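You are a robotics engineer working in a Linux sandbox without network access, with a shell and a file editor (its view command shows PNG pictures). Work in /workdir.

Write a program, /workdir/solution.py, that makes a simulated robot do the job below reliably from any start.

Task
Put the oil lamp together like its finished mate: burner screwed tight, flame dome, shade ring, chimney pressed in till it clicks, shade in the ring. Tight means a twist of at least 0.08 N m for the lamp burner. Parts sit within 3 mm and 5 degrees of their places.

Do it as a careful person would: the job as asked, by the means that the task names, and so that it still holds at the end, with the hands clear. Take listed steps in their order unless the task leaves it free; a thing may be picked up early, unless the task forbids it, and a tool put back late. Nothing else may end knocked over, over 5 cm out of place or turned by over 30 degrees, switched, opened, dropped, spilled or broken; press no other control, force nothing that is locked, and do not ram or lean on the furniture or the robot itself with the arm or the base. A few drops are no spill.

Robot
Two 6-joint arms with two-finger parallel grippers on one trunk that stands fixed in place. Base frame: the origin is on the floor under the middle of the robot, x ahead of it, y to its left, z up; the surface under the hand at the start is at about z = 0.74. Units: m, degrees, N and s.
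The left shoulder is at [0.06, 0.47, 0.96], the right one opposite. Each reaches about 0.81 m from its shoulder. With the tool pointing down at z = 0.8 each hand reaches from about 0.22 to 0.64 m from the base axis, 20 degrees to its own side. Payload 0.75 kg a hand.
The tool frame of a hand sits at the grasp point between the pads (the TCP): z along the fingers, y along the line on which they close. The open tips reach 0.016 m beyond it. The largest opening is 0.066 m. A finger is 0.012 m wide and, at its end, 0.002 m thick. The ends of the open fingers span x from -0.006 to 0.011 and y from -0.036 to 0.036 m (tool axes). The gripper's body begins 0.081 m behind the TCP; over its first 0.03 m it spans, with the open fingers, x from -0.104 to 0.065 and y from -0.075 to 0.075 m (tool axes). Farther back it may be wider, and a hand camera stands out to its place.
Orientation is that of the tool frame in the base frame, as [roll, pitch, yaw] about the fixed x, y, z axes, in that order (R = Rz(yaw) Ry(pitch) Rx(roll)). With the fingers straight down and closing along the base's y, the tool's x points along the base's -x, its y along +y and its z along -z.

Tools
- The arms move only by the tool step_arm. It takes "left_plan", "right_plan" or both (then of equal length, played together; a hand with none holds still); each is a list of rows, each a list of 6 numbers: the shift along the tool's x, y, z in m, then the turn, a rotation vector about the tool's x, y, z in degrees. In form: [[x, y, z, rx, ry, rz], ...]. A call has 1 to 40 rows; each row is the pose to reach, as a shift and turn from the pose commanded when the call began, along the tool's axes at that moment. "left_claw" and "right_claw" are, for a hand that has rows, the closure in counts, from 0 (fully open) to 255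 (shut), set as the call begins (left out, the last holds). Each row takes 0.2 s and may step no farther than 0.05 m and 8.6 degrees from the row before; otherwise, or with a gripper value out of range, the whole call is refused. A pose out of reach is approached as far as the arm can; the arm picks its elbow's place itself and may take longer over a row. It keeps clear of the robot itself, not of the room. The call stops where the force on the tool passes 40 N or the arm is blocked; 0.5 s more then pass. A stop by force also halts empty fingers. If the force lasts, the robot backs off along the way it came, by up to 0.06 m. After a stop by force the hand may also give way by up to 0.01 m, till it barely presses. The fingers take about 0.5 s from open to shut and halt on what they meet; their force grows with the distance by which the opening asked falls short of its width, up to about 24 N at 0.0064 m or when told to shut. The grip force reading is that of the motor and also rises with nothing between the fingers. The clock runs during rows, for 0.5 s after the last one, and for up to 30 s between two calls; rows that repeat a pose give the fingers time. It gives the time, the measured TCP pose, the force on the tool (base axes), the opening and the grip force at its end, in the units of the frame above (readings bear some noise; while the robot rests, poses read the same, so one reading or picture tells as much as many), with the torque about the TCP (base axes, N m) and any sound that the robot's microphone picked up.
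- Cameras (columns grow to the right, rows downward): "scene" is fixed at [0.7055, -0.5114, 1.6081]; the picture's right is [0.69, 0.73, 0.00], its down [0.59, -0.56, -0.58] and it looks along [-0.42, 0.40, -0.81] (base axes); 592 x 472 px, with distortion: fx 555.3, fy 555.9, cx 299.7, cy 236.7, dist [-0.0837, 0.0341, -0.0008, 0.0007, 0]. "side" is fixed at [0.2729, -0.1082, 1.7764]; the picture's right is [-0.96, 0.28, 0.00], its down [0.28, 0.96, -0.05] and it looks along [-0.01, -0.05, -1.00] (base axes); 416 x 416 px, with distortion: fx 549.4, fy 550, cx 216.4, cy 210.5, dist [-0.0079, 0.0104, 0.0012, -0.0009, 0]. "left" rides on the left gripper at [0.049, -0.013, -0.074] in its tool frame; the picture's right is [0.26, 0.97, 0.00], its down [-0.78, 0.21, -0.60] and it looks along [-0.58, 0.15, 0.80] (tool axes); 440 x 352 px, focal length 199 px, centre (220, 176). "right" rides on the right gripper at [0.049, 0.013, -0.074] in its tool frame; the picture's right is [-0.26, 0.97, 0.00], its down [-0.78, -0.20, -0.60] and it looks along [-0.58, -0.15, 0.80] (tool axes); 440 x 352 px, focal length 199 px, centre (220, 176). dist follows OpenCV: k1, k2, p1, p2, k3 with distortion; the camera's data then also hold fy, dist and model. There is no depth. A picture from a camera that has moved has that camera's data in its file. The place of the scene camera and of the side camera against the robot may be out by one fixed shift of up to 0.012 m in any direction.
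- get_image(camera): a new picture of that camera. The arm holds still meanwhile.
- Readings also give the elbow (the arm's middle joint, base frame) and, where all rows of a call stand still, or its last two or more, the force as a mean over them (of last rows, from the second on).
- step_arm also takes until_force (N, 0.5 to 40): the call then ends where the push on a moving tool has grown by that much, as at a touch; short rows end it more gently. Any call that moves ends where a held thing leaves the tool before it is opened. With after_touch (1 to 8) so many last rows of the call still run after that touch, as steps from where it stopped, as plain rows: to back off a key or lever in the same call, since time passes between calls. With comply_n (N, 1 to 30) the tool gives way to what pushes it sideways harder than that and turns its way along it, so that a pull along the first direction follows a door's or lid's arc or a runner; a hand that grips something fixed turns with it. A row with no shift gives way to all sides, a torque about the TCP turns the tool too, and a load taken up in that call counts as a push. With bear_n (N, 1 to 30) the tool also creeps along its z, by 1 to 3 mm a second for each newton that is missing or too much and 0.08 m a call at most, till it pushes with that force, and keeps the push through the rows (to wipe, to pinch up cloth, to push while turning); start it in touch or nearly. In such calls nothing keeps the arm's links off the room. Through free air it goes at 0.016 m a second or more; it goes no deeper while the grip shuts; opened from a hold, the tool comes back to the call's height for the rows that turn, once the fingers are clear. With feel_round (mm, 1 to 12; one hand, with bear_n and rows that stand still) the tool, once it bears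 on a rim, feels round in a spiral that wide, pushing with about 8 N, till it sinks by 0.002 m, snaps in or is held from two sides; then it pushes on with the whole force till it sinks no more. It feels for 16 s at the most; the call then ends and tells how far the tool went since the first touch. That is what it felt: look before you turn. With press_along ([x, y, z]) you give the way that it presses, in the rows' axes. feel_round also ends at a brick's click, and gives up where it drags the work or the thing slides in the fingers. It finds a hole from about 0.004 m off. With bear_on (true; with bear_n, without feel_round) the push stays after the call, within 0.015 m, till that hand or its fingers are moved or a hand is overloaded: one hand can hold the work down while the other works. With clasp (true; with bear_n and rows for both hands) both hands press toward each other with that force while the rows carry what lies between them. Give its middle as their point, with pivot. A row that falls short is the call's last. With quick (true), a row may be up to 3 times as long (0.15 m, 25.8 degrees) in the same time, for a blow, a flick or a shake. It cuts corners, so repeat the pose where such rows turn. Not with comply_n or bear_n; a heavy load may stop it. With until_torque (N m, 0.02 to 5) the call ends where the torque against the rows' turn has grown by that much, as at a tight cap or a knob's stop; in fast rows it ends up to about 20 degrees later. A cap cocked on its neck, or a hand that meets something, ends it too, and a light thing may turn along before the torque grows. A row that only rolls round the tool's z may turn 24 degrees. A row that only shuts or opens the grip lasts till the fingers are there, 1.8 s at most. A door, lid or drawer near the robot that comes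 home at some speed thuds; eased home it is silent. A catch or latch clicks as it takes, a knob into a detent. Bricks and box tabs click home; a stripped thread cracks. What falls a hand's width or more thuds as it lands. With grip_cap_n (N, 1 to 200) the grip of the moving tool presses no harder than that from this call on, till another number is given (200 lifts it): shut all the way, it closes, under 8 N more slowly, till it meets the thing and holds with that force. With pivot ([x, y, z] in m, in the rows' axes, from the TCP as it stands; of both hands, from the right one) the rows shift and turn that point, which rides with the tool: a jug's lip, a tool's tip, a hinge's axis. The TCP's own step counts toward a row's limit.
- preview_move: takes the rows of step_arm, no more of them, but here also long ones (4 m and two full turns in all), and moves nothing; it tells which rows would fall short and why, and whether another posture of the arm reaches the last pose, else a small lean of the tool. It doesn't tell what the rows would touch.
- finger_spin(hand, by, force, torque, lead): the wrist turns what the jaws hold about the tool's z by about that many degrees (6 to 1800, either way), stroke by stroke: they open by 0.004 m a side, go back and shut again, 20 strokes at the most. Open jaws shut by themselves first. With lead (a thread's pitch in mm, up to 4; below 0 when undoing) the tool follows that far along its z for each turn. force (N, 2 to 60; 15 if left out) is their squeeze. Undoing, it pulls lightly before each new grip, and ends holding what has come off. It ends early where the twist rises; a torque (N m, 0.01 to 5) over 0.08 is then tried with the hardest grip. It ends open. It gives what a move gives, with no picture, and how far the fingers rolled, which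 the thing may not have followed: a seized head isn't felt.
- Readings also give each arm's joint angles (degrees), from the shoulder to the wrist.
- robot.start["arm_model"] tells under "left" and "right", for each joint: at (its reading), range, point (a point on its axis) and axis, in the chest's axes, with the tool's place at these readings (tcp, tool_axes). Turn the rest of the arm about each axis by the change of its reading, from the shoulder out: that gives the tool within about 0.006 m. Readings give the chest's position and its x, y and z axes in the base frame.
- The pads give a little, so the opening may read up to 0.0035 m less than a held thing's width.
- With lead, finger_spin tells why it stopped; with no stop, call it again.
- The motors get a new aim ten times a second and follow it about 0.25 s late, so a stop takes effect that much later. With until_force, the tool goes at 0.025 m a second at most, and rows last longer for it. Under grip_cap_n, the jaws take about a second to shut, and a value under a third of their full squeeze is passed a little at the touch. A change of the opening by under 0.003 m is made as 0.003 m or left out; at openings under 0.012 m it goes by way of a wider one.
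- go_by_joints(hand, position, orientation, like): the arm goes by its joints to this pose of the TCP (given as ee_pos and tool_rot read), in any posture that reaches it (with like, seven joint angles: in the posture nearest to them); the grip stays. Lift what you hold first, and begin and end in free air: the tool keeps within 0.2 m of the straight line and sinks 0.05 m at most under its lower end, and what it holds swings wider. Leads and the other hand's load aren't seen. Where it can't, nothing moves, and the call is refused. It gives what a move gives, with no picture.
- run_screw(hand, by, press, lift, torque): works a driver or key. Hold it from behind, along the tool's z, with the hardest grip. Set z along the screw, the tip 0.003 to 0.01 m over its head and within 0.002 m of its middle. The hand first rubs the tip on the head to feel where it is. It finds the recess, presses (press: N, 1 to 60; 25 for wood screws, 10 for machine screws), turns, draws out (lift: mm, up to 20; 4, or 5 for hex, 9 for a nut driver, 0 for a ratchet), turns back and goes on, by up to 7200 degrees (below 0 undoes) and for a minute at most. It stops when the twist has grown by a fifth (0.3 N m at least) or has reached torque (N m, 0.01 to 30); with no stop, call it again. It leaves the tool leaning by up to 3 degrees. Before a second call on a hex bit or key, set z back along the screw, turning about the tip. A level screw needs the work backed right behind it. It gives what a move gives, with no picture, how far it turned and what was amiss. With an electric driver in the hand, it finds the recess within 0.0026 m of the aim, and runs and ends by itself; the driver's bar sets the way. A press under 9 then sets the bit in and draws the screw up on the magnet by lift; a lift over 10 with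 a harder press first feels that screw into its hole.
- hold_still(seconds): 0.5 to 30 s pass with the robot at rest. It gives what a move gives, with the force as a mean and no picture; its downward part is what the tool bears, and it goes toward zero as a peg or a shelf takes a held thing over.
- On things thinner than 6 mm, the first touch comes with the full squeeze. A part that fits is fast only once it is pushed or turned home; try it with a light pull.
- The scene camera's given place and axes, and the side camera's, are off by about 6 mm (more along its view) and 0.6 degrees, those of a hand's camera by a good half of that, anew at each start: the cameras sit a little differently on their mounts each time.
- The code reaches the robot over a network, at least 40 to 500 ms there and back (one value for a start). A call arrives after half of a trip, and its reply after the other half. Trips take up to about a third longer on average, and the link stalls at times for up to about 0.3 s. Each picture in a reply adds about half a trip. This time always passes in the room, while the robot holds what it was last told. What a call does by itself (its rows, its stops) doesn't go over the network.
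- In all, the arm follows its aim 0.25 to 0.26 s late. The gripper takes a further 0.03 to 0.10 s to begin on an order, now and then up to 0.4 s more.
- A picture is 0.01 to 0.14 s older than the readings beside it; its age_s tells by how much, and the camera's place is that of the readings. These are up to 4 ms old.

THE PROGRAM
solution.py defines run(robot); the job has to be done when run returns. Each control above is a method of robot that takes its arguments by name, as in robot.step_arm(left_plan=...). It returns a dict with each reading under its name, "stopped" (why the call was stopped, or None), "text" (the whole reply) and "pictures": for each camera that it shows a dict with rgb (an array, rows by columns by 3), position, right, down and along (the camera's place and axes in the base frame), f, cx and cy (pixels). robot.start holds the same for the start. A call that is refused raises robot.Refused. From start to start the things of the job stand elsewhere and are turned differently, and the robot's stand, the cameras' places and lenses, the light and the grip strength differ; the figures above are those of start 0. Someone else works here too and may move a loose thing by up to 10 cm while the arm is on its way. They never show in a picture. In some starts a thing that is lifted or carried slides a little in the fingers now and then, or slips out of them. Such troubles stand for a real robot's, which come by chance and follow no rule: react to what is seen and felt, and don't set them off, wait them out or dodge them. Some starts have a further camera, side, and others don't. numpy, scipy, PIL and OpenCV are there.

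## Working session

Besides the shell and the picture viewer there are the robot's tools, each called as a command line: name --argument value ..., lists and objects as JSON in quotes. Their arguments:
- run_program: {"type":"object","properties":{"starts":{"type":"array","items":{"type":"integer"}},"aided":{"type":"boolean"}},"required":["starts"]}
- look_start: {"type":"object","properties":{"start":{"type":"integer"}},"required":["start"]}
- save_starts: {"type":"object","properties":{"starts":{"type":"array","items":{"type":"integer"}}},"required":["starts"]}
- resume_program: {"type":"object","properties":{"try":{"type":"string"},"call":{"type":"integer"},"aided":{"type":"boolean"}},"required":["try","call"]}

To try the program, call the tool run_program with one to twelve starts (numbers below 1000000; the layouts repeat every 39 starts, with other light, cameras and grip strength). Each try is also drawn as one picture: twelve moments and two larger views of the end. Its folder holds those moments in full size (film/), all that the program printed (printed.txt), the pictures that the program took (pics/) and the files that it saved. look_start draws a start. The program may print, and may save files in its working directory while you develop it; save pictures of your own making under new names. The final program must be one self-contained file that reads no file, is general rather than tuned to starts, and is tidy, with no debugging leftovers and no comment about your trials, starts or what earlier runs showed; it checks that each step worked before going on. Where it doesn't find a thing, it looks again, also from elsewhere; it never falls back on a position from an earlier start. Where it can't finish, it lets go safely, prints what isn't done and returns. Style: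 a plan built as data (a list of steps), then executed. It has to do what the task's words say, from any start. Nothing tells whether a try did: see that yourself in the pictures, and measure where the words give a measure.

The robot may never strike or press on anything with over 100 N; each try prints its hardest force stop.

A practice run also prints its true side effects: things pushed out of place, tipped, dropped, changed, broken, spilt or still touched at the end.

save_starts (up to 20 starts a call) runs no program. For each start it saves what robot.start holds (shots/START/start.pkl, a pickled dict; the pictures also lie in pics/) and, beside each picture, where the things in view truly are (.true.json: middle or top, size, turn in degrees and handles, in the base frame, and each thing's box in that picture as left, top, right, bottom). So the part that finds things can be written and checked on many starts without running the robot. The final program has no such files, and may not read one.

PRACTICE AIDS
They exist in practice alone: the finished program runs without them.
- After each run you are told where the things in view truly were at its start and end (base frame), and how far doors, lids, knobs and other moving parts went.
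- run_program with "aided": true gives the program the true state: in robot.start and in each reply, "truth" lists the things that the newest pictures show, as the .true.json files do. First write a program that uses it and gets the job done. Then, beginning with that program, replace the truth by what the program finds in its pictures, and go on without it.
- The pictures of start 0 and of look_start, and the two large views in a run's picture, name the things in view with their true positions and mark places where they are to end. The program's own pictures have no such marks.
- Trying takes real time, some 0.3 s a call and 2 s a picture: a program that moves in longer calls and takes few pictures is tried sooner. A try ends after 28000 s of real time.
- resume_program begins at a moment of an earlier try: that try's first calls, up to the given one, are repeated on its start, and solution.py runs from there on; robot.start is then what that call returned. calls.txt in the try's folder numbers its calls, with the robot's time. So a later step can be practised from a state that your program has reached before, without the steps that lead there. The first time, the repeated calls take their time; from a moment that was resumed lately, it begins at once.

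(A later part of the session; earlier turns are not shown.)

```bash
cd /workdir && cat src/s1_base.py src/s2_vision.py
```

```text
"""Puts an oil lamp together: burner, flame dome, shade ring, chimney and shade.

The parts are solids of revolution whose outlines are fitted in the pictures. One Kalman filter
holds their poses together with the errors of the arms and cameras, so that every picture also
calibrates the robot. PLAN, at the end of the file, lists the steps; run() works through it.
Lengths are in m and angles in degrees, but for twists (rad) and the drawn profiles (mm).
"""
import copy
import itertools
from contextlib import suppress
from dataclasses import dataclass, replace

import cv2
import numpy as np
from scipy.spatial.transform import Rotation

TABLE = 0.74
HANDS = ('left', 'right')
X, Y, Z = np.eye(3)
norm = np.linalg.norm


# ---------------------------------------------------------------- geometry

def unit(v):
    return v / np.maximum(norm(v, axis=-1, keepdims=True), 1e-12)


def ramp(x, low, high):
    return np.clip((x - low) / (high - low), 0, 1)


def spin(axis, degrees):
    return cv2.Rodrigues(axis * np.radians(degrees))[0]


def angle(a, b):
    return np.degrees(np.arccos(np.clip(unit(a) @ unit(b), -1, 1)))


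def pose(place=(0, 0, 0), axes=None):
    frame = np.eye(4)
    frame[:3, 3] = place
    if axes is not None:
        frame[:3, :3] = axes
    return frame


def inverse(frame):
    return pose(-frame[:3, 3] @ frame[:3, :3], frame[:3, :3].T)


def carry(frame, points):
    return np.asarray(points) @ frame[:3, :3].T + frame[:3, 3]


def shifted(frame, by):
    return pose(frame[:3, 3] + by, frame[:3, :3])


def nudged(frame, twist):
    """The frame shifted by twist[:3] and turned about its own origin by twist[3:]."""
    return pose(frame[:3, 3] + twist[:3], cv2.Rodrigues(twist[3:])[0] @ frame[:3, :3])


def change(a, b):
    """The twist that nudges frame a onto frame b."""
    turn = Rotation.from_matrix(b[:3, :3] @ a[:3, :3].T).as_rotvec()
    return np.concatenate([b[:3, 3] - a[:3, 3], turn])


def spread(mm, degrees):
    """The covariance of a twist with these standard deviations."""
    sigma = np.concatenate([np.ones(3) * mm / 1000, np.ones(3) * np.radians(degrees)])
    return np.diag(sigma ** 2)


# ---------------------------------------------------------------- the arms' build

SHOULDER = {'left': np.array([0.06, 0.47, 0.96]), 'right': np.array([0.06, -0.47, 0.96])}
MIRROR = {'left': -1, 'right': 1}
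UPPER_ARM, FOREARM, WRIST_TO_TCP = np.array([0.05955, 0, 0.3]), 0.3, 0.1997
JOINT_LOW = np.array([-40, -95, 16, -165, -100, -168])
JOINT_HIGH = np.array([125, 68.5, 172, 165, 121, 168])
ROBOT_FRONT, ROBOT_TOP = 0.175, 0.845
OPEN = 0.066
FINGERTIP = np.array([0.004, 0, 0.016])
# Cuts through a finger: z, least x, most x, outer face (mm from the pad).
FINGER = np.array([[16, -0.8, 8.8, 2.7], [-20, -13.4, 16.3, 17.5], [-45, -20, 23, 29],
                   [-75, -20, 23, 28]]) / 1000


def chain(hand, q):
    """The elbow, the wrist and the tool's frame at joint angles q."""
    side = MIRROR[hand]
    axes = spin(Z, side * q[0]) @ spin(Y, q[1])
    elbow = SHOULDER[hand] + axes @ UPPER_ARM
    axes = axes @ spin(Y, q[2] - 90)
    wrist = elbow + axes[:, 0] * FOREARM
    axes = axes @ spin(X, side * q[3]) @ spin(Y, q[4]) @ spin(X, side * q[5]) @ spin(Y, 90)
    return elbow, wrist, pose(wrist + axes[:, 2] * WRIST_TO_TCP, axes)


def forward(hand, q):
    return chain(hand, q)[2]


def outreach(hand, q):
    """How far out from the shoulder the hand's weight hangs."""
    _, wrist, tool = chain(hand, q)
    return norm(((wrist + tool[:3, 3]) / 2 - SHOULDER[hand])[:2])


def postures(hand, tool):
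    """The joint angles, for both ways of the wrist, that put the tool at this frame."""
    side, upper = MIRROR[hand], norm(UPPER_ARM)
    wrist = tool[:3, 3] - tool[:3, 2] * WRIST_TO_TCP - SHOULDER[hand]
    far = norm(wrist)
    if not 0.05 < far < upper + FOREARM:
        return []
    swing, rise, crook, lean, bend = np.degrees([
        np.arctan2(wrist[1], wrist[0]), np.arcsin(wrist[2] / far),
        np.arctan2(UPPER_ARM[0], UPPER_ARM[2]),
        np.arccos((upper ** 2 + far ** 2 - FOREARM ** 2) / (2 * upper * far)),
        np.arccos((upper ** 2 + FOREARM ** 2 - far ** 2) / (2 * upper * FOREARM))])
    q2, q3 = 90 - rise - lean - crook, 180 - bend + crook
    m = (spin(Z, swing) @ spin(Y, q2 + q3 - 90)).T @ tool[:3, :3] @ spin(Y, -90)
    found = []
    for way in (1, -1):
        q4, q5, q6 = np.degrees([np.arctan2(way * m[1, 0], -way * m[2, 0]),
                                 way * np.arccos(np.clip(m[0, 0], -1, 1)),
                                 np.arctan2(way * m[0, 1], way * m[0, 2])])
        found.append(np.array([side * swing, q2, q3, side * q4, q5, side * q6]))
    return found


def posture_near(hand, tool, near):
    found = [near + (q - near + 180) % 360 - 180 for q in postures(hand, tool)]
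    return min(found, key=lambda q: norm(q - near), default=None)


def leeway(q, bend=0):
    """How many degrees a posture keeps from the joints' ends, a straight wrist and the elbow's least bend."""
    return min((q - JOINT_LOW).min(), (JOINT_HIGH - q).min(), abs(q[4]) - 14, q[2] - bend)


def box_points(x, y, z, step=0.016):
    ticks = [np.linspace(a, b, int((b - a) / step) + 2) for a, b in (x, y, z)]
    points = np.stack(np.meshgrid(*ticks), -1).reshape(-1, 3)
    return points[((points == points.min(0)) | (points == points.max(0))).any(1)]


GRIPPER_BOXES = [((-0.03, 0.035), (-0.075, 0.075), (-0.125, -0.078)),
                 ((0.03, 0.085), (-0.036, 0.036), (-0.125, -0.06)),
                 ((-0.104, -0.03), (-0.03, 0.03), (-0.135, -0.085)),
                 ((-0.036, 0.036), (-0.036, 0.036), (-0.235, -0.125))]
GRIPPER = np.vstack([box_points(*box) for box in GRIPPER_BOXES])


def finger_cuts(gap, heights):
    """The corners of both fingers at these heights along the tool: [finger, cut, corner, xyz]."""
    low, high, outer = (np.interp(-heights, -FINGER[:, 0], FINGER[:, k]) for k in (1, 2, 3))
    corners = np.stack([np.stack([x, gap / 2 + y * outer, heights], -1)
                        for x in (low, high) for y in (0, 1)], 1)
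    return np.stack([corners, corners * [1, -1, 1]])


# ---------------------------------------------------------------- shapes

class Shape:
    """A solid of revolution, drawn as closed loops of (radius, height) in mm, anticlockwise."""
    CELL = 0.0001

    def __init__(self, colour, *loops):
        loops = [np.array(loop) / 1000 for loop in loops]
        self.colour = colour
        self.start = np.vstack(loops)
        self.run = np.vstack([np.roll(loop, -1, 0) - loop for loop in loops])
        before = np.vstack([loop - np.roll(loop, 1, 0) for loop in loops])
        self.normal, self.normal_before = (unit(d[:, ::-1] * [1, -1]) for d in (self.run, before))
        self.radius, self.height = self.start.max(0)
        self.middle = Z * self.height / 2
        self.size = np.hypot(self.radius, self.height / 2)
        solid = np.zeros((int(self.height / self.CELL) + 6, int(self.radius / self.CELL) + 5), np.uint8)
        for loop in loops:
            cv2.fillPoly(solid, [np.round(loop / self.CELL + [0, 2]).astype(np.int32)], 1)
        self.solid = cv2.erode(solid, np.ones((3, 3), np.uint8)) > 0
        heights = np.linspace(0, self.height, int(self.height / 0.003) + 2)
        rows = solid[np.round(heights / self.CELL + 2).astype(int)]
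        self.skin = np.column_stack([(rows * np.arange(rows.shape[1])).max(1) * self.CELL, heights])

    def points(self):
        """Points spread over the outside."""
        turn = np.radians(np.arange(0, 360, 30))
        r, z = self.skin[np.linspace(0, len(self.skin) - 1, 7).astype(int)].T[..., None]
        return np.stack([r * np.cos(turn), r * np.sin(turn), z + 0 * turn], -1).reshape(-1, 3)

    def distance(self, points):
        """How far points keep from the outside; below zero within it."""
        r = np.hypot(points[:, 0], points[:, 1])[:, None] - self.skin[:, 0]
        z = np.maximum(abs(points[:, 2:] - self.skin[:, 1]) - 0.0015, 0)
        return np.where(z > 0, np.hypot(np.maximum(r, 0), z), r).min(1)

    def blocks(self, starts, ways, length):
        """Which of these rays pass through the solid within their length."""
        nearest = ((self.middle - starts) * ways).sum(1)
        half = np.sqrt(np.maximum(self.size ** 2 + nearest ** 2 - ((self.middle - starts) ** 2).sum(1), 0))
        first, last = np.maximum(nearest - half, 0.0002), np.minimum(nearest + half, length)
        blocked = last > first
        t = first[blocked, None] + (last - first)[blocked, None] * np.linspace(0, 1, 90) ** 1.5
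        at = starts[blocked, None] + ways[blocked, None] * t[..., None]
        row = np.clip(at[..., 2] / self.CELL + 2.5, 0, self.solid.shape[0] - 1).astype(int)
        column = np.minimum(np.hypot(at[..., 0], at[..., 1]) / self.CELL + 0.5, self.solid.shape[1] - 1)
        blocked[blocked] = self.solid[row, column.astype(int)].any(1)
        return blocked

    def edges(self, eye, step):
        """Edge points that can be seen from the eye, with their tangents and outward ways."""
        off, facing = np.hypot(eye[0], eye[1]), np.arctan2(eye[1], eye[0])
        r, z = self.start.T
        a, b = self.normal_before, self.normal

        count = np.where(r > 0, 2 * np.pi * r / step + 6, 0).astype(int)
        i = np.repeat(np.arange(len(r)), count)
        turn = 2 * np.pi * (np.arange(len(i)) - (np.cumsum(count) - count)[i] + i % 2 / 2) / count[i]
        front_a, front_b = (n[i, 0] * (off * np.cos(turn) - r[i]) + n[i, 1] * (eye[2] - z[i]) > 0
                            for n in (a, b))
        convex, sharp = a[:, 0] * b[:, 1] > a[:, 1] * b[:, 0], (a * b).sum(1) < 0.6
        keep = (front_a != front_b) & convex[i] | front_a & front_b & sharp[i]
        i, turn = i[keep], turn[keep]
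        circles = np.column_stack([turn, self.start[i], np.tile([0, 1, 0], (len(i), 1)), unit(a + b)[i]])

        grazing = (b[:, 0] * r - b[:, 1] * (eye[2] - z)) / np.maximum(b[:, 0] * off, 1e-9)
        count = np.where((b[:, 0] > 1e-6) & (abs(grazing) < 1), norm(self.run, axis=1) / step + 0.8, 0)
        count = count.astype(int)
        i = np.repeat(np.arange(len(r)), count)
        along = (np.arange(len(i)) - (np.cumsum(count) - count)[i] + 0.5) / count[i]
        sides = [np.column_stack([way * np.arccos(grazing[i]), self.start[i] + self.run[i] * along[:, None],
                                  np.insert(unit(self.run)[i], 1, 0, axis=1), b[i]]) for way in (1, -1)]

        rows = np.vstack([circles] + sides)
        cos, sin = np.cos(rows[:, 0] + facing), np.sin(rows[:, 0] + facing)
        points, tangents, outward = (
            np.column_stack([out * cos - side * sin, out * sin + side * cos, up])
            for out, side, up in ((rows[:, 1], 0, rows[:, 2]), rows[:, 3:6].T, (rows[:, 6], 0, rows[:, 7])))
        seen = ~self.blocks(points + outward * 0.0001, unit(eye - points), np.inf)
        return points[seen], tangents[seen], outward[seen]


SHAPES = {
    'font': Shape('blue', [(0, 0), (39.8, 0), (39.8, 4.4), (26.2, 9), (16.4, 15.4), (13, 22.6), (12.7, 27.9),
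                           (13.9, 33.7), (22.9, 40.6), (34, 46.9), (39.4, 52.1), (41.1, 61), (39.9, 67.9),
                           (32.3, 75.2), (24.1, 82.6), (15.3, 85.8), (14.3, 95.9), (11, 96), (10.8, 87),
                           (0, 87)]),
    'burner': Shape('brass', [(0, 0), (10.9, 0), (10.8, 6), (13.7, 6), (19.9, 11.5), (20, 15.4), (24, 15.6),
                              (24, 16.3), (20.5, 16.3), (20.5, 24.4), (6.1, 24.4), (6, 38), (4.7, 40), (0, 40)]),
    'dome': Shape('brass', [(11.1, 0), (12.4, 0), (12.4, 18.4), (11.2, 22.4), (7, 27), (6, 27), (10, 22),
                            (11.1, 18)]),
    'ring': Shape('brass', [(40.9, 0), (49.3, 0), (49.9, 8.8), (48.5, 9), (47.4, 1.7), (40.9, 1.2)],
                  [(21, 0), (25.1, 0), (25.2, 7), (21, 7.2)]),
    'chimney': Shape('glass', [(14.7, 0), (16.25, 0), (16.2, 16.4), (21.55, 33.8), (21.6, 47.3), (14.1, 75),
                               (13.05, 108), (11.5, 108), (12.6, 75), (20, 47), (20, 34), (14.7, 16.5)]),
    'shade': Shape('pink', [(42.9, 0), (46.2, 0), (45.9, 8.1), (49.2, 12), (49.8, 18.3), (47.7, 28.5),
                            (44.1, 38.2), (36.7, 48), (30.5, 55.6), (25.3, 58.7), (24.8, 69.1), (21.6, 69.1),
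                            (21.5, 58.5), (33, 48), (44, 25)]),
}
COLLAR = 0.086


# ---------------------------------------------------------------- pictures

def sample(image, uv):
    uv = uv.astype(np.float32)
    return cv2.remap(image, uv[..., 0], uv[..., 1], cv2.INTER_LINEAR, borderMode=cv2.BORDER_CONSTANT)


def disc(radius):
    return cv2.getStructuringElement(cv2.MORPH_ELLIPSE, (2 * radius + 1, 2 * radius + 1))


@dataclass
class Outline:
    """A shape's edge points in the room and in a picture; rim marks those against the background."""
    points: np.ndarray
    uv: np.ndarray
    normal: np.ndarray
    rim: np.ndarray
    share: float


@dataclass
class Fit:
    """A fitted frame, what the picture says of a twist from it, and how well it agrees."""
    frame: np.ndarray
    information: np.ndarray = None
    pull: np.ndarray = None
    quality: float = 0.0
    share: float = 0.0


class View:
    """One picture with its lens, its place and the parts of it that the robot leaves free."""

    def __init__(self, camera, picture, frame):
        self.camera, self.frame = camera, frame
        self.image = picture['rgb'].astype(np.float32)
        self.focal = np.array([picture['f'], picture.get('fy', picture['f'])])
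        self.centre = np.array([picture['cx'], picture['cy']]) - 0.5
        self.bend = np.array(picture.get('dist', np.zeros(5)), float)
        self.free = np.ones(self.image.shape[:2], np.float32)
        self.colours = {}

    def lens(self, local):
        depth = np.maximum(local[..., 2], 0.004)
        x, y = local[..., 0] / depth, local[..., 1] / depth
        if self.bend.any():
            k1, k2, p1, p2, k3 = self.bend
            r = np.minimum(x * x + y * y, 1)
            gain = 1 + r * (k1 + r * (k2 + r * k3))
            x, y = (x * gain + 2 * p1 * x * y + p2 * (r + 2 * x * x),
                    y * gain + 2 * p2 * x * y + p1 * (r + 2 * y * y))
        return np.stack([x, y], -1) * self.focal + self.centre

    def project(self, points):
        return self.lens(carry(inverse(self.frame), points))

    def depth(self, points):
        return (points - self.frame[:3, 3]) @ self.frame[:3, 2]

    def scale(self, points):
        """Pixels to the metre at these points."""
        return self.focal[0] / np.maximum(self.depth(points), 0.02)

    def shows(self, points):
        return (sample(self.free, self.project(points)[None])[0] > 0.99) & (self.depth(points) > 0.02)

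    def cover(self, solids, margin):
        """Takes convex solids, each given by its corners, out of the free part."""
        mask = np.zeros(self.free.shape, np.uint8)
        for corners in solids:
            if self.depth(corners).max() > 0.01:
                uv = np.clip(self.project(corners), -4000, 4000)
                cv2.fillConvexPoly(mask, cv2.convexHull(np.round(uv).astype(np.int32)), 1)
        self.free[cv2.dilate(mask, disc(margin)) > 0] = 0

    def sort_colours(self, grey):
        """Maps how much each pixel looks like each material; returns the table's tint and lightness."""
        logs = np.log(cv2.GaussianBlur(self.image, (0, 0), 0.8) + 4)
        tint = np.dstack([logs[..., 0] - logs[..., 1], logs[..., 1] - logs[..., 2], logs.mean(2)])
        spots = table_grid(0.015, (0.22, 0.68), (-0.5, 0.2))
        spots = spots[self.shows(spots)]
        if len(spots) > 250 or grey is None:
            seen = sample(tint, self.project(spots)[None])[0] if len(spots) > 50 else tint.reshape(-1, 3)
            plain = (abs(seen[:, 0]) < 0.15) & (abs(seen[:, 1] - 0.06) < 0.17)
            grey = np.median(seen[plain] if plain.any() else seen, 0)
        red, yellow, light = np.moveaxis(tint - grey.astype(np.float32), -1, 0)
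        soft = cv2.GaussianBlur(red, (0, 0), 1.0)
        self.colours = {
            'blue': ramp(-red - yellow, 0.14, 0.38),
            'brass': ramp(yellow, 0.2, 0.55) * ramp(red, 0.55, 0.42) * ramp(red, -0.05, 0.05),
            'pink': ramp(red, 0.07, 0.17) * ramp(yellow, 0.22, 0.14) * ramp(light, -1.0, -0.6),
            'glass': ramp(-soft, 0.012, 0.055) * ramp(-red - yellow, 0.25, 0.12) * ramp(light, -0.55, -0.25)
            * ramp(-soft, 0.24, 0.16),
            'table': ramp(np.hypot(red, yellow), 0.1, 0.04),
            'pale': ramp(np.hypot(red, yellow), 0.55, 0.35) * ramp(light, -0.6, -0.2)}
        return grey

    def outline(self, shape, frame, screens=(), spacing=3.0):
        """The shape's edges that neither the robot nor one of the screens (shape, frame) hides."""
        eye = self.frame[:3, 3]
        local_eye = carry(inverse(frame), eye)
        step = max(spacing * norm(local_eye - shape.middle) / self.focal[0], shape.size / 25)
        local, tangents, outward = shape.edges(local_eye, step)
        beside = local + unit(np.cross(tangents, local - local_eye)) * np.sign(
            (np.cross(tangents, local - local_eye) * outward).sum(1))[:, None] * shape.size * 0.04
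        rim = ~shape.blocks(np.tile(local_eye, (len(local), 1)), unit(beside - local_eye), np.inf)
        if shape.colour == 'blue':
            rim &= local[:, 2] < COLLAR
        points = carry(frame, local)
        keep = self.shows(points) if len(points) else np.zeros(0, bool)
        for screen, at in screens:
            starts, goal = carry(inverse(at), points[keep]), carry(inverse(at), eye)
            keep[keep] = ~screen.blocks(starts, unit(goal - starts), norm(goal - starts, axis=1))
        uv = self.project(points[keep])
        along = unit(self.project(carry(frame, local + tangents * 1e-4)[keep]) - uv)
        normal = along[:, ::-1] * [1, -1]
        normal *= np.sign(((self.project(carry(frame, beside)[keep]) - uv) * normal).sum(1))[:, None]
        return Outline(points[keep], uv, normal, rim[keep], rim[keep].sum() / max(rim.sum(), 1))

    def seek(self, uv, normal, reach, image=None):
        """The offset and strength of the edge near each point: any edge, or a fall in the given image."""
        t = np.arange(-reach - 1, reach + 1.01, 0.5)
        line = uv[:, None] + normal[:, None] * t[:, None]
        across = (normal[:, ::-1] * [-1, 1])[:, None]
        values = sum(sample(self.image if image is None else image, line + across * k) for k in (-1, 0, 1)) / 3
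        slope = values[:, :-2] - values[:, 2:]
        if image is None:
            light = slope.mean(-1)
            slope = np.sqrt(light ** 2 + 4 * ((slope - light[..., None]) ** 2).sum(-1))
        slope = np.maximum(slope, 0) * (sample(self.free, line)[:, 1:-1] > 0.99)
        before, here, after, t = slope[:, :-2], slope[:, 1:-1], slope[:, 2:], t[2:-2]
        peaks = here * ((here >= before) & (here > after) & (before > 0) & (after > 0))
        at = np.arange(len(uv)), (peaks * np.exp(-0.6 * (t / reach) ** 2)).argmax(1)
        curve = np.minimum(before[at] - 2 * here[at] + after[at], -1e-6)
        return t[at[1]] + 0.5 * np.clip(0.5 * (before[at] - after[at]) / curve, -1, 1), peaks[at]

    def slopes(self, points, normal, origin):
        """How far each edge point moves along its normal for a twist about the origin."""
        uv = self.project(points)
        push = np.column_stack([((self.project(points + axis * 1e-5) - uv) * normal).sum(1) / 1e-5
                                for axis in np.eye(3)])
        return np.hstack([push, np.cross(points - origin, push)])

    def match(self, shape, frame, reach, screens=()):
        """Slides the outline over its colour's map; returns the best score and its shift in pixels."""
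        line = self.outline(shape, frame, screens, 4.0)
        if line.rim.sum() < 10:
            return 0.0, np.zeros(2)
        pick = np.flatnonzero(line.rim)[::max(1, line.rim.sum() // 70)]
        size = shape.size * self.scale(carry(frame, shape.middle))
        depth = max(1.5, size * 0.04) if shape is SHAPES['ring'] else max(2.3, size * 0.08)
        ticks = np.linspace(-reach, reach, 2 * int(min(reach / depth * 1.2, 22)) + 3)
        shifts = np.stack(np.meshgrid(ticks, ticks), -1).reshape(-1, 2)
        inside, outside = (line.uv[pick] + way * depth * line.normal[pick] + shifts[:, None] for way in (-1, 1))
        free = sample(self.free, inside) * sample(self.free, outside)
        colour = self.colours[shape.colour]
        score = ((sample(colour, inside) - sample(colour, outside)) * free).sum(1)
        score /= np.maximum(free.sum(1), len(pick) * min(0.55 / line.share, 1.6))
        best = (score - 0.03 * (norm(shifts, axis=1) / reach) ** 2).argmax()
        return score[best], shifts[best]

    def fit(self, shape, frame, expected, prior, screens=(), reaches=(3, 2, 1.5)):
        """Pulls the shape onto the picture's edges, from frame on, under a prior about expected."""
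        stiffness = np.linalg.inv(prior)
        for reach in reaches:
            line = self.outline(shape, frame, screens)
            if line.rim.sum() < 10:
                return Fit(frame)
            by_colour = reach > 3
            offset, strength = self.seek(line.uv, line.normal, reach,
                                         self.colours[shape.colour] if by_colour else None)
            weight = ramp(strength, 0.04, 0.15) * line.rim if by_colour else ramp(strength, 2, 8)
            weight = weight * np.where(line.rim, 1, 0.5) * 8 / reach ** 2
            offset += 0 if by_colour else 0.15 * line.rim
            slopes = self.slopes(line.points, line.normal, frame[:3, 3])
            twist, back = np.zeros(6), change(frame, expected)
            for width, power in ((0.6, 1), (0.4, 1), (0.35, 2), (0.35, 2), (0.35, 2)):
                trust = weight / (1 + ((offset - slopes @ twist) / (reach * width)) ** 2) ** power
                information = slopes.T @ (slopes * trust[:, None])
                twist = np.linalg.solve(information + stiffness, slopes.T @ (trust * offset) + stiffness @ back)
            frame = nudged(frame, twist)
        miss = offset - slopes @ twist
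        on_edge = (ramp(abs(miss), 1.2, 0.7) * ramp(strength, 1.5, 4))[line.rim].mean()
        inset = max(1.5, (0.075 if shape.colour == 'glass' else 0.03) * shape.size * self.scale(frame[:3, 3]))
        inside, outside = ((line.uv + way * inset * line.normal)[None, line.rim] for way in (-1, 1))
        coloured = sample(self.colours[shape.colour], inside)
        if shape.colour == 'glass':
            pale = self.colours['pale']
            coloured = np.maximum(coloured, sample(pale, inside) - sample(pale, outside))
        return Fit(frame, information, slopes.T @ (trust * miss), on_edge * ramp(coloured.mean(), 0.1, 0.45),
                   line.share)


def table_grid(step, x=(0.14, 0.84), y=(-0.66, 0.44)):
    return np.stack(np.meshgrid(np.arange(*x, step), np.arange(*y, step), [TABLE]), -1).reshape(-1, 3)
```

```bash
cd /workdir && cat src/s3_world.py
```

```text
# ---------------------------------------------------------------- what is known of the room

SEAT = {'burner': 0.0895, 'dome': 0.1141, 'ring': 0.1082, 'chimney': 0.1141, 'shade': 0.1095}
# The ways a part can rest on the table: the lean of its axis and the height of its origin.
RESTS = {'font': [(0, 0)], 'burner': [(0, 0)], 'dome': [(0, 0)], 'ring': [(0, 0)], 'shade': [(0, 0)],
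         'chimney': [(97.5, 0.0272), (0, 0)], 'mate': [(0, 0)]}
# The ring's spokes and the stem of the burner's wheel: how many, from and to what radius, at what height,
# and how far the prongs that may hide them stand above the part's shape.
RODS = {'ring': (3, 0.029, 0.038, 0.002, 0), 'burner': (1, 0.028, 0.034, 0.011, 0.016)}
MATE_PARTS = {'mate shade': 'shade', 'mate chimney': 'chimney'}
JOINT_DOUBT = np.array([1.3, 0.5, 0.5, 2.5, 1.2, 2.5])
JOINT_DRIFT = np.array([0.3, 0.15, 0.15, 0.25, 0.2, 0.25])
ON_TABLE = spread([25, 25, 0.15], [0.1, 0.1, 20])
NUDGE = spread([5, 5, 0], [0, 0, 5])
ON_SEAT = spread([0.25, 0.25, 0.4], 0.3)


def camera_mount(hand):
    side = MIRROR[hand]
    axes = np.array([[-0.2559 * side, 0.9667, 0], [-0.7758, -0.2054 * side, -0.5966],
                     [-0.5768, -0.1527 * side, 0.8025]]).T
    return pose([0.0488, 0.013 * side, -0.0739], Rotation.from_matrix(axes).as_matrix())


MOUNT = {hand: camera_mount(hand) for hand in HANDS}


def resting(shape, rest, spot, heading=0.0):
    """The frame of a shape that rests on the table with its middle above the spot."""
    axes = spin(Z, heading) @ spin(Y, rest[0])
    middle = axes @ shape.middle
    return pose([spot[0] - middle[0], spot[1] - middle[1], TABLE + rest[1]], axes)


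def heading_of(way):
    return np.degrees(np.arctan2(way[1], way[0]))


@dataclass
class Body:
    """A thing, placed in its parent's frame: the table's (None), a hand's or another thing's."""
    shape: Shape
    parent: str
    base: np.ndarray


class World:
    """The Kalman filter over the things' poses and the errors of the arms and the cameras."""

    def __init__(self):
        doubts = {camera: spread(7, 0.6) for camera in ('scene', 'side')}
        for hand in HANDS:
            doubts[hand, 'joints'] = np.diag(np.radians(JOINT_DOUBT) ** 2)
            doubts[hand, 'drift'] = np.diag(np.radians(JOINT_DRIFT) ** 2)
            doubts[hand, 'mount'] = spread(3.2, 0.3)
        doubts.update({name: spread(1, 1) for name in [*RESTS, *MATE_PARTS]})
        self.slot = {key: slice(6 * i, 6 * i + 6) for i, key in enumerate(doubts)}
        self.state, self.doubt = np.zeros(6 * len(doubts)), np.zeros((6 * len(doubts),) * 2)
        for key, block in doubts.items():
            self.reset(key, block)
        self.bodies, self.lost, self.fixed, self.grey = {}, set(), {}, {}
        self.joints, self.gap, self.drift_at = {}, {}, {}
        self.finger_fits, self.turn_known, self.stood = dict.fromkeys(HANDS, 0), set(), []

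    def reset(self, key, block):
        slot = self.slot[key]
        self.state[slot], self.doubt[slot], self.doubt[:, slot] = 0, 0, 0
        self.doubt[slot, slot] = block

    def loosen(self, key, block):
        self.doubt[self.slot[key], self.slot[key]] += block

    def put(self, name, parent, base, doubt):
        self.bodies[name] = Body(SHAPES[MATE_PARTS.get(name, name.replace('mate', 'font'))], parent, base)
        self.reset(name, doubt)
        self.lost.discard(name)

    def lay(self, name, frame, doubt):
        """Enters a thing as resting on the table, as near to this frame as it can."""
        shape = SHAPES[name.replace('mate', 'font')]
        rest = min(RESTS[name], key=lambda rest: abs(rest[0] - angle(frame[:3, 2], Z)))
        heading = heading_of(frame[:3, 2] if rest[0] % 180 else frame[:3, 0])
        self.put(name, None, resting(shape, rest, carry(frame, shape.middle), heading), doubt)

    def mount(self, name):
        """Enters a held part as left on the lamp, which may have been drawn along under it."""
        part, font = self.within(name, 'font'), self.bodies['font']
        aside = part[:3, 3] * [1, 1, 0]
        self.bodies['font'] = replace(font, base=shifted(font.base, font.base[:3, :3] @ aside))
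        self.loosen('font', NUDGE / 2)
        self.put(name, 'font', shifted(part, -aside), spread(2, 2.5))

    def seat(self, name):
        """Enters a part as centred on its seat, from where it helps to place the lamp."""
        self.put(name, 'font', pose(Z * SEAT[name]), ON_SEAT)
        self.loosen('font', NUDGE / 25)

    def inland(self, spot):
        """How far a spot lies within the rectangle of table on which things have been seen standing."""
        return min(*(spot[:2] - np.min(self.stood, 0)), *(np.max(self.stood, 0) - spot[:2]))

    def map_table(self, view):
        """Widens that rectangle to the front and the right, as far as a view shows even, bare table."""
        spots, eye = table_grid(0.005), view.frame[:3, 3]
        uv = view.project(spots).reshape(len(np.unique(spots[:, 1])), -1, 2)
        over_robot = spots[:, 0] + (eye[0] - spots[:, 0]) * (ROBOT_TOP - TABLE) / (eye[2] - TABLE) < ROBOT_FRONT
        logs, tinted = (cv2.GaussianBlur(sample(image, uv), (0, 0), 0.8)
                        for image in (np.log(view.image + 10), view.colours['table'] * view.free))
        even = (cv2.morphologyEx(logs, cv2.MORPH_GRADIENT, disc(1)).max(2) < 0.08) & (tinted > 0.5)
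        even &= ~over_robot.reshape(even.shape)
        depth = cv2.distanceTransform(np.pad(np.uint8(even), 1), cv2.DIST_L2, 5)[1:-1, 1:-1] * 0.005
        patch = cv2.connectedComponents(np.uint8(depth > 0.025))[1].ravel()
        low, high = np.min(self.stood, 0), np.max(self.stood, 0)
        within = ((spots[:, :2] > low) & (spots[:, :2] < high)).all(1)
        bare = (patch == np.bincount(patch[within & (patch > 0)], minlength=1).argmax()) & (depth.ravel() > 0.055)
        self.stood.append(np.min([low, *spots[bare, :2]], 0))

    def known(self):
        """The things whose place is known."""
        return [name for name, body in self.bodies.items() if not {name, body.parent} & self.lost]

    def supposing(self, font=None, seated=(), gone=()):
        """A copy of the world with the font elsewhere, some parts on the lamp, or some things out of the way."""
        world = copy.copy(self)
        world.bodies, world.lost = dict(self.bodies), self.lost | set(gone)
        world.state, world.doubt = self.state.copy(), self.doubt.copy()
        if font is not None:
            world.put('font', None, font, ON_TABLE)
        for name in seated:
            world.seat(name)
        return world

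    def obstacles(self, *but):
        """The things that stand about, but for these and what sits on them: (shape, inverse frame)."""
        return [(self.bodies[name].shape, inverse(self.frame(name))) for name in self.known()
                if not {name, self.bodies[name].parent} & {*but, *HANDS}]

    def tilt(self, name):
        return angle(self.frame(name)[:3, 2], Z)

    def offsets(self, hand, q, state=None):
        """What must be added to the read joint angles q to get the true ones."""
        state = self.state if state is None else state
        kept = np.exp(-norm(q - self.drift_at.get(hand, q)) / 70)
        return np.degrees(state[self.slot[hand, 'joints']] + kept * state[self.slot[hand, 'drift']])

    def posture(self, hand, state=None):
        return self.joints[hand] + self.offsets(hand, self.joints[hand], state)

    def frame(self, name, state=None):
        """The true frame of a thing or of a hand's tool."""
        state = self.state if state is None else state
        if name in HANDS:
            return forward(name, self.posture(name, state))
        body = self.bodies[name]
        local = nudged(body.base, state[self.slot[name]])
        return self.frame(body.parent, state) @ local if body.parent else local

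    def eye(self, camera, state=None):
        state = self.state if state is None else state
        if camera in HANDS:
            return self.frame(camera, state) @ nudged(MOUNT[camera], state[self.slot[camera, 'mount']])
        return nudged(self.fixed[camera], state[self.slot[camera]])

    def middle(self, name):
        return carry(self.frame(name), self.bodies[name].shape.middle)

    def within(self, name, other):
        return inverse(self.frame(other)) @ self.frame(name)

    def keys(self, name):
        """The slots on which a thing's or a tool's frame depends."""
        if name in HANDS:
            return [(name, 'joints'), (name, 'drift')]
        return [name] + self.keys(self.bodies[name].parent) if name else []

    def sighting(self, camera, name, state, frame=None):
        """A thing's frame, or a given one, in a camera's frame, and its slopes against the state."""
        def local(at):
            return inverse(self.eye(camera, at)) @ (self.frame(name, at) if name else frame)

        keys = self.keys(camera) + [(camera, 'mount')] if camera in HANDS else [camera]
        here, slopes = local(state), np.zeros((6, len(state)))
        for key in set(keys + self.keys(name)):
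            for i in range(len(state))[self.slot[key]]:
                moved = state.copy()
                moved[i] += 1e-5
                slopes[:, i] = change(here, local(moved)) / 1e-5
        return here, slopes

    def expectation(self, view, name, frame=None):
        """How unsure it is where a thing, or a given frame, lies against a view (base axes)."""
        slopes = np.kron(np.eye(2), view.frame[:3, :3]) @ self.sighting(view.camera, name, self.state, frame)[1]
        return slopes @ self.doubt @ slopes.T

    def absorb(self, view, name, fit, floor, gate=np.inf):
        """Updates the filter with a fit, unless it is too much of a surprise."""
        turn = np.kron(np.eye(2), view.frame[:3, :3])
        floor, information = turn.T @ floor @ turn, turn.T @ fit.information @ turn
        damping = np.linalg.inv(np.eye(6) + information @ floor)
        information, pull = damping @ information, damping @ turn.T @ fit.pull
        seen, state = inverse(view.frame) @ fit.frame, self.state
        for _ in range(3):
            here, slopes = self.sighting(view.camera, name, state)
            expected = slopes @ self.doubt @ slopes.T
            mix = np.linalg.inv(np.eye(6) + information @ expected)
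            force = mix @ (information @ (change(here, seen) + slopes @ (state - self.state)) + pull)
            state, before = self.state + self.doubt @ slopes.T @ force, state
            if abs(state - before).max() < 0.004:
                break
        self.surprise = force @ (expected + floor) @ force
        if self.surprise > gate:
            return False
        doubt = self.doubt - self.doubt @ slopes.T @ mix @ information @ slopes @ self.doubt
        self.state, self.doubt = state, (doubt + doubt.T) / 2
        view.frame = self.eye(view.camera)
        return True

    def view(self, camera, picture):
        """Makes a picture ready for use: its place, what the robot hides in it and its colours."""
        for hand in HANDS:
            kept = np.exp(-norm(self.joints[hand] - self.drift_at.get(hand, self.joints[hand])) / 70)
            slot, self.drift_at[hand] = self.slot[hand, 'drift'], self.joints[hand]
            self.state[slot] *= kept
            self.doubt[slot] *= kept
            self.doubt[:, slot] *= kept
            self.loosen((hand, 'drift'), np.diag(np.radians(JOINT_DRIFT) ** 2) * (1 - kept ** 2))
        if camera not in HANDS:
            axes = np.column_stack([picture[key] for key in ('right', 'down', 'along')])
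            self.fixed.setdefault(camera, pose(picture['position'], Rotation.from_matrix(axes).as_matrix()))
        view = View(camera, picture, self.eye(camera))
        if camera in HANDS and self.finger_fits[camera] < 2 and self.gap[camera] > OPEN - 0.002:
            self.finger_fits[camera] += self.fit_fingers(view)
        for hand in HANDS:
            elbow, wrist, tool = chain(hand, self.posture(hand))
            cuts = carry(tool, finger_cuts(self.gap[hand], FINGER[:, 0]))
            solids = [finger[k:k + 2].reshape(-1, 3) for finger in cuts for k in range(len(FINGER) - 1)]
            if hand != camera:
                ball = unit(box_points((-1, 1), (-1, 1), (-1, 1), 1.1)) * 0.04
                solids += [carry(tool, list(itertools.product(*box))) for box in GRIPPER_BOXES]
                solids += [np.vstack([a + ball, b + ball]) for a, b in ((SHOULDER[hand], elbow), (elbow, wrist))]
            view.cover(solids, 3)
        self.grey[camera] = view.sort_colours(self.grey.get(camera))
        return view

    def fit_fingers(self, view):
        """Finds the place of a hand's camera on its mount from the edges of its open fingers."""
        cuts = finger_cuts(OPEN, FINGER[:2, 0])
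        cuts[:, 1, 0, 1] += [0.0034, -0.0034]
        points, tangents, inner = [], [], []
        for (tip, back) in cuts:
            for a, b, count in ((tip[0], back[0], 24), (tip[0], tip[2], 4), (tip[3], back[3], 24)):
                points += list(np.linspace(a, b, count + 2)[1:-1])
                tangents += [b - a] * count
                inner += [0.8 * tip.mean(0) + 0.2 * back.mean(0)] * count
        points, tangents, inner = np.array(points), np.array(tangents), np.array(inner)
        tool = expected = self.frame(view.camera)
        uv = view.project(carry(tool, points))
        normal = unit(view.project(carry(tool, points + tangents * 0.01)) - uv)[:, ::-1] * [1, -1]
        normal *= np.sign(((uv - view.project(carry(tool, inner))) * normal).sum(1))[:, None]
        dark = -np.log(cv2.GaussianBlur(view.image.mean(2), (0, 0), 0.6) + 10)
        shifts = np.array(list(itertools.product(np.linspace(-0.0105, 0.0105, 15), repeat=3)))
        uv = view.project(carry(tool, points) + shifts[:, None])
        score = np.clip(sample(dark, uv - 3 * normal) - sample(dark, uv + 3 * normal), -0.25, 0.25).mean(1)
        tool = shifted(tool, shifts[score.argmax()])
        stiffness = np.linalg.inv(spread(6, 0.3))
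        for reach in (6, 4, 3, 2):
            at = carry(tool, points)
            offset, strength = view.seek(view.project(at), normal, reach, dark)
            slopes, twist = view.slopes(at, normal, tool[:3, 3]), np.zeros(6)
            for _ in range(4):
                miss = offset - slopes @ twist
                trust = ramp(strength, 0.03, 0.12) / (1 + (miss / (0.3 * reach)) ** 2) * 4 / reach ** 2
                information = slopes.T @ (slopes * trust[:, None])
                twist = np.linalg.solve(information + stiffness,
                                        slopes.T @ (trust * offset) + stiffness @ change(tool, expected))
            tool = nudged(tool, twist)
        fit = Fit(tool, information, slopes.T @ (trust * miss), np.mean((abs(miss) < 0.8) & (strength > 0.03)), 1)
        return fit.quality > 0.7 and self.absorb(view, view.camera, fit, spread(0.6, 0.3), 40)

    def screens(self, *but):
        return [(self.bodies[name].shape, self.frame(name)) for name in self.known() if name not in but]

    @staticmethod
    def locate(view, shape, expected, doubt, screens):
        """Fits a shape near where it is expected, by colour first if that is unsure by some pixels."""
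        middle = carry(expected, shape.middle)
        uv, scale = view.project(middle), view.scale(middle)
        slopes = view.slopes(np.array([middle, middle]), np.eye(2), expected[:3, 3])
        blur = slopes @ doubt @ slopes.T
        reach, start, reaches = 3 * np.sqrt(np.linalg.eigvalsh(blur)[-1]), expected, (3, 2, 1.5)
        if reach > 4:
            for reach in (reach, reach / 4) if reach > 25 else (reach,):
                shift = view.match(shape, start, min(reach, 70), screens)[1]
                shift += view.project(carry(start, shape.middle)) - uv
                start = nudged(expected, doubt @ slopes.T @ np.linalg.solve(blur, shift))
            reaches = [r for r in (12, 8, 5, 4) if r <= max(4, 0.2 * shape.size * scale)] + [3, 2, 1.5]
        return view.fit(shape, start, expected, 2 * doubt + spread(0.4, 0.5), screens, reaches)

    def track(self, view, name):
        """Updates the filter from a thing in a view: True if seen, False if missed, None if out of sight."""
        shape, frame, screens = self.bodies[name].shape, self.frame(name), self.screens(name)
        middle = carry(frame, shape.middle)
        if view.depth(middle) < 0.03 or abs(view.project(middle) - view.centre).max() > 380:
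            return None
        share = view.outline(shape, frame, screens, 6).share
        if share < 0.15:
            return None
        ray, blur = middle - view.frame[:3, 3], 0.25 / (shape.size * view.scale(middle))
        floor = spread(0.25 + norm(ray), 0.3 + np.degrees(blur) * 2)
        floor[:3, :3] += np.outer(ray, ray) * blur ** 2
        self.last_fit = fit = self.locate(view, shape, frame, self.expectation(view, name), screens)
        if fit.quality > 0.72 and self.absorb(view, name, fit, floor, 22):
            return True
        if share > 0.4 and self.bodies[name].parent in (None, *HANDS):
            kept = self.bodies[name], self.state.copy(), self.doubt.copy()
            moved = self.refit(view, name, screens)
            if moved.quality > np.clip(fit.quality + 0.08, 0.65, 0.78) and self.absorb(view, name, moved, floor, 22):
                self.last_fit = moved
                return True
            self.bodies[name], self.state, self.doubt = kept
        if fit.quality > 0.5 and self.absorb(view, name, fit, floor, 22):
            return True
        return False if share > 0.45 else None

    def refit(self, view, name, screens):
        """Fits a thing anew that may have been nudged on the table, or have slid or turned in the fingers."""
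        shape, hand, frame = self.bodies[name].shape, self.bodies[name].parent, self.frame(name)
        self.loosen(name, spread(3, 6) if hand else NUDGE)
        fit = self.locate(view, shape, frame, self.expectation(view, name), screens)
        if hand and shape.height > 2 * shape.radius + 0.02:
            pads = self.frame(hand) @ pose(FINGERTIP - Z * 0.008)
            options = [(fit.quality + 0.05, fit)]
            for turn in range(-60, 61, 5):
                start = pads @ pose(axes=spin(Y, turn)) @ inverse(pads) @ frame
                turned = self.locate(view, shape, start, spread(1.2, 1.5), screens)
                options.append((turned.quality * (turned.share > 0.3) - abs(turn) / 500, turned))
            fit = max(options, key=lambda option: option[0])[1]
            self.put(name, hand, inverse(self.frame(hand)) @ fit.frame, spread(2, 3))
        return fit

    def observe(self, view, *but):
        """Tracks everything in a view, the largest first, and tells what was seen and what was missed."""
        def rank(name):
            shape = self.bodies[name].shape
            return shape.size * view.scale(self.middle(name)) * (0.3 if shape.colour == 'glass' else 1)

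        names = sorted(set(self.known()) - {'mate chimney', *but}, key=rank, reverse=True)
        return {name: self.track(view, name) for name in names}

    def anchor(self, view):
        """Takes in the first view of a hand's camera, starting from the thing with which the most others agree."""
        most, best = 0, self
        for name in self.known():
            world, own = self.supposing(), copy.copy(view)
            if world.track(own, name):
                votes = sum({True: 1, None: 0, False: -0.3}[found] for found in world.observe(own, name).values())
                if votes > most:
                    most, best = votes, world
        self.state, self.doubt = best.state, best.doubt
        return most > 0

    def suspects(self, view, name):
        """The frames at which a view seems to show a thing resting on the table."""
        shape, rise = (SHAPES['shade'], SEAT['shade']) if name == 'mate' else (SHAPES[name], 0)
        screens, found = self.screens(name), []
        spots = table_grid(0.04)
        middles = spots + Z * (rise + min(shape.height / 2, shape.radius))
        size = shape.size * view.scale(middles)
        total = cv2.integral(view.colours[shape.colour] * view.free)
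        half = (0.6 * size + 0.02 * view.scale(middles))[:, None]
        (u0, v0), (u1, v1) = (np.clip(view.project(middles) + way * half, 0, view.free.shape[::-1]).astype(int).T
                              for way in (-1, 1))
        mass = (total[v1, u1] - total[v0, u1] - total[v1, u0] + total[v0, u0]) / size ** 2
        for spot in spots[(mass > 0.3) & (view.depth(middles) > 0.06)]:
            for rest in RESTS[name]:
                for heading in range(0, 360, 24) if rest[0] % 180 else [0]:
                    frame = shifted(resting(shape, rest, spot, heading), Z * rise)
                    middle = carry(frame, shape.middle)
                    score, shift = view.match(shape, frame, 0.024 * view.scale(middle))
                    if score > 0.25:
                        slopes = view.slopes(np.array([middle, middle]), np.eye(2), middle)[:, :2]
                        found.append((score, shifted(frame, [*np.linalg.solve(slopes, shift), 0])))
        suspects, taken = [], []
        for _, frame in sorted(found, key=lambda entry: -entry[0]):
            middle = carry(frame, shape.middle)
            if (len(taken) < 8 and not self.clashes(name, frame)
                    and not any(norm(middle - at) < 0.02 and axis @ frame[:3, 2] > 0.7 for at, axis in taken)):
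                taken.append((middle, frame[:3, 2]))
                fit = self.locate(view, shape, frame, spread([4, 4, 0.5], [0.3, 0.3, 8]), screens)
                if fit.quality > 0.2:
                    rest = min(RESTS[name], key=lambda r: abs(r[0] - angle(frame[:3, 2], Z)))
                    suspects.append(resting(shape, rest, carry(fit.frame, shape.middle), heading_of(fit.frame[:3, 2])))
        return suspects

    def clashes(self, name, frame):
        """Whether a thing at this frame would stand where another one is."""
        points = carry(frame, SHAPES['shade' if name == 'mate' else name].points())
        return any((self.bodies[other].shape.distance(carry(inverse(self.frame(other)), points)) < 0).mean() > 0.2
                   for other in self.known() if other != name)

    def evidence(self, view, name, frame):
        """How strongly a view speaks for (above zero) or against a thing at this frame."""
        pieces = [(SHAPES.get(name), frame, self.screens(name))]
        if name == 'mate':
            top = (SHAPES['shade'], shifted(frame, Z * SEAT['shade']))
            pieces = [(*top, []), (SHAPES['font'], frame, [top])]
        total = 0
        for shape, at, screens in pieces:
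            share = view.outline(shape, at, screens, 6).share if view.depth(at[:3, 3]) > 0.04 else 0
            if share > 0.25:
                doubt = spread([6, 6, 1], [0.3, 0.3, 4]) + self.expectation(view, None, at)
                fit = self.locate(view, shape, at, doubt, screens)
                support = view.match(shape, fit.frame, 1, screens)[0] * (0.6 + 0.4 * fit.quality) - 0.3
                total += support * share * (1 if support > 0 else 3 if name == 'mate' else 1.5)
        return total

    def search(self, name, views):
        """Looks for a thing all over the table in these views and enters it if it is found."""
        options = [(sum(self.evidence(view, name, frame) for view in views), frame)
                   for view in views for frame in self.suspects(view, name)]
        self.options = options
        support, frame = max(options, key=lambda option: option[0], default=(0, None))
        if support < 0.1:
            return False
        self.put(name, None, frame, ON_TABLE / 4)
        self.stood.append(self.middle(name)[:2])
        self.turn_known.discard(name)
        if name == 'mate':
            for part, kind in MATE_PARTS.items():
                self.put(part, name, pose(Z * SEAT[kind]), spread(0.5, 0.3))
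        for view in views:
            view.frame = self.eye(view.camera)
            self.track(view, 'mate shade' if name == 'mate' else name)
        return True

    def search_lamp(self, name, views):
        """Looks for a part that has come down on the lamp, straight or askew, and enters it if it is found."""
        shape, font, screens, options = SHAPES[name], self.frame('font'), self.screens(name), []
        leans = [np.eye(3)] + [spin(spin(Z, turn) @ X, 14) for turn in range(0, 360, 60)]
        for view in [view for view in views if view.shows(carry(font, [Z * SEAT[name]]))]:
            for rise, axes in itertools.product((0.002, 0.009, 0.016), leans):
                start = font @ pose(Z * (SEAT[name] + rise), axes)
                fit = self.locate(view, shape, start, spread(3, 6), screens)
                if fit.share > 0.35 and norm(change(start, fit.frame)[:3]) < 0.012:
                    options.append((fit.quality * ramp(view.match(shape, fit.frame, 1, screens)[0], -0.2, 0.1),
                                    inverse(font) @ fit.frame))
        self.options = options
        quality, frame = max(options, key=lambda option: option[0], default=(0, None))
        if quality < 0.65:
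            return False
        self.put(name, 'font', frame, spread(2, 4))
        self.turn_known.discard(name)
        for view in views:
            self.track(view, name)
        return True

    def find_turn(self, view, name):
        """Turns a part's frame so that its x runs along one of its rods: where one shows, or else is hidden."""
        count, inner, outer, height, prongs = RODS[name]
        turns, body, frame = np.arange(0, 360, 3), self.bodies[name], self.frame(name)
        points = np.array([spin(Z, turn) @ [r, 0, height] for turn in turns for r in np.linspace(inner, outer, 6)])
        rays, clear = unit(carry(inverse(frame), view.frame[:3, 3]) - points), view.shows(carry(frame, points))
        for rise in (0, prongs / 2, prongs):
            clear &= ~body.shape.blocks(points - Z * rise, rays, np.inf)
        brass = sample(view.colours['brass'], view.project(carry(frame, points))[None])[0]
        brass = np.where(clear, brass, 0.15).reshape(count, -1, 6).mean((0, 2))
        self.spoke_score = score = sum(np.roll(brass, k) * 0.5 ** abs(k) for k in range(-15, 16)) / 3
        self.bodies[name] = replace(body, base=body.base @ pose(axes=spin(Z, turns[score.argmax()])))
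        self.turn_known.add(name)
```

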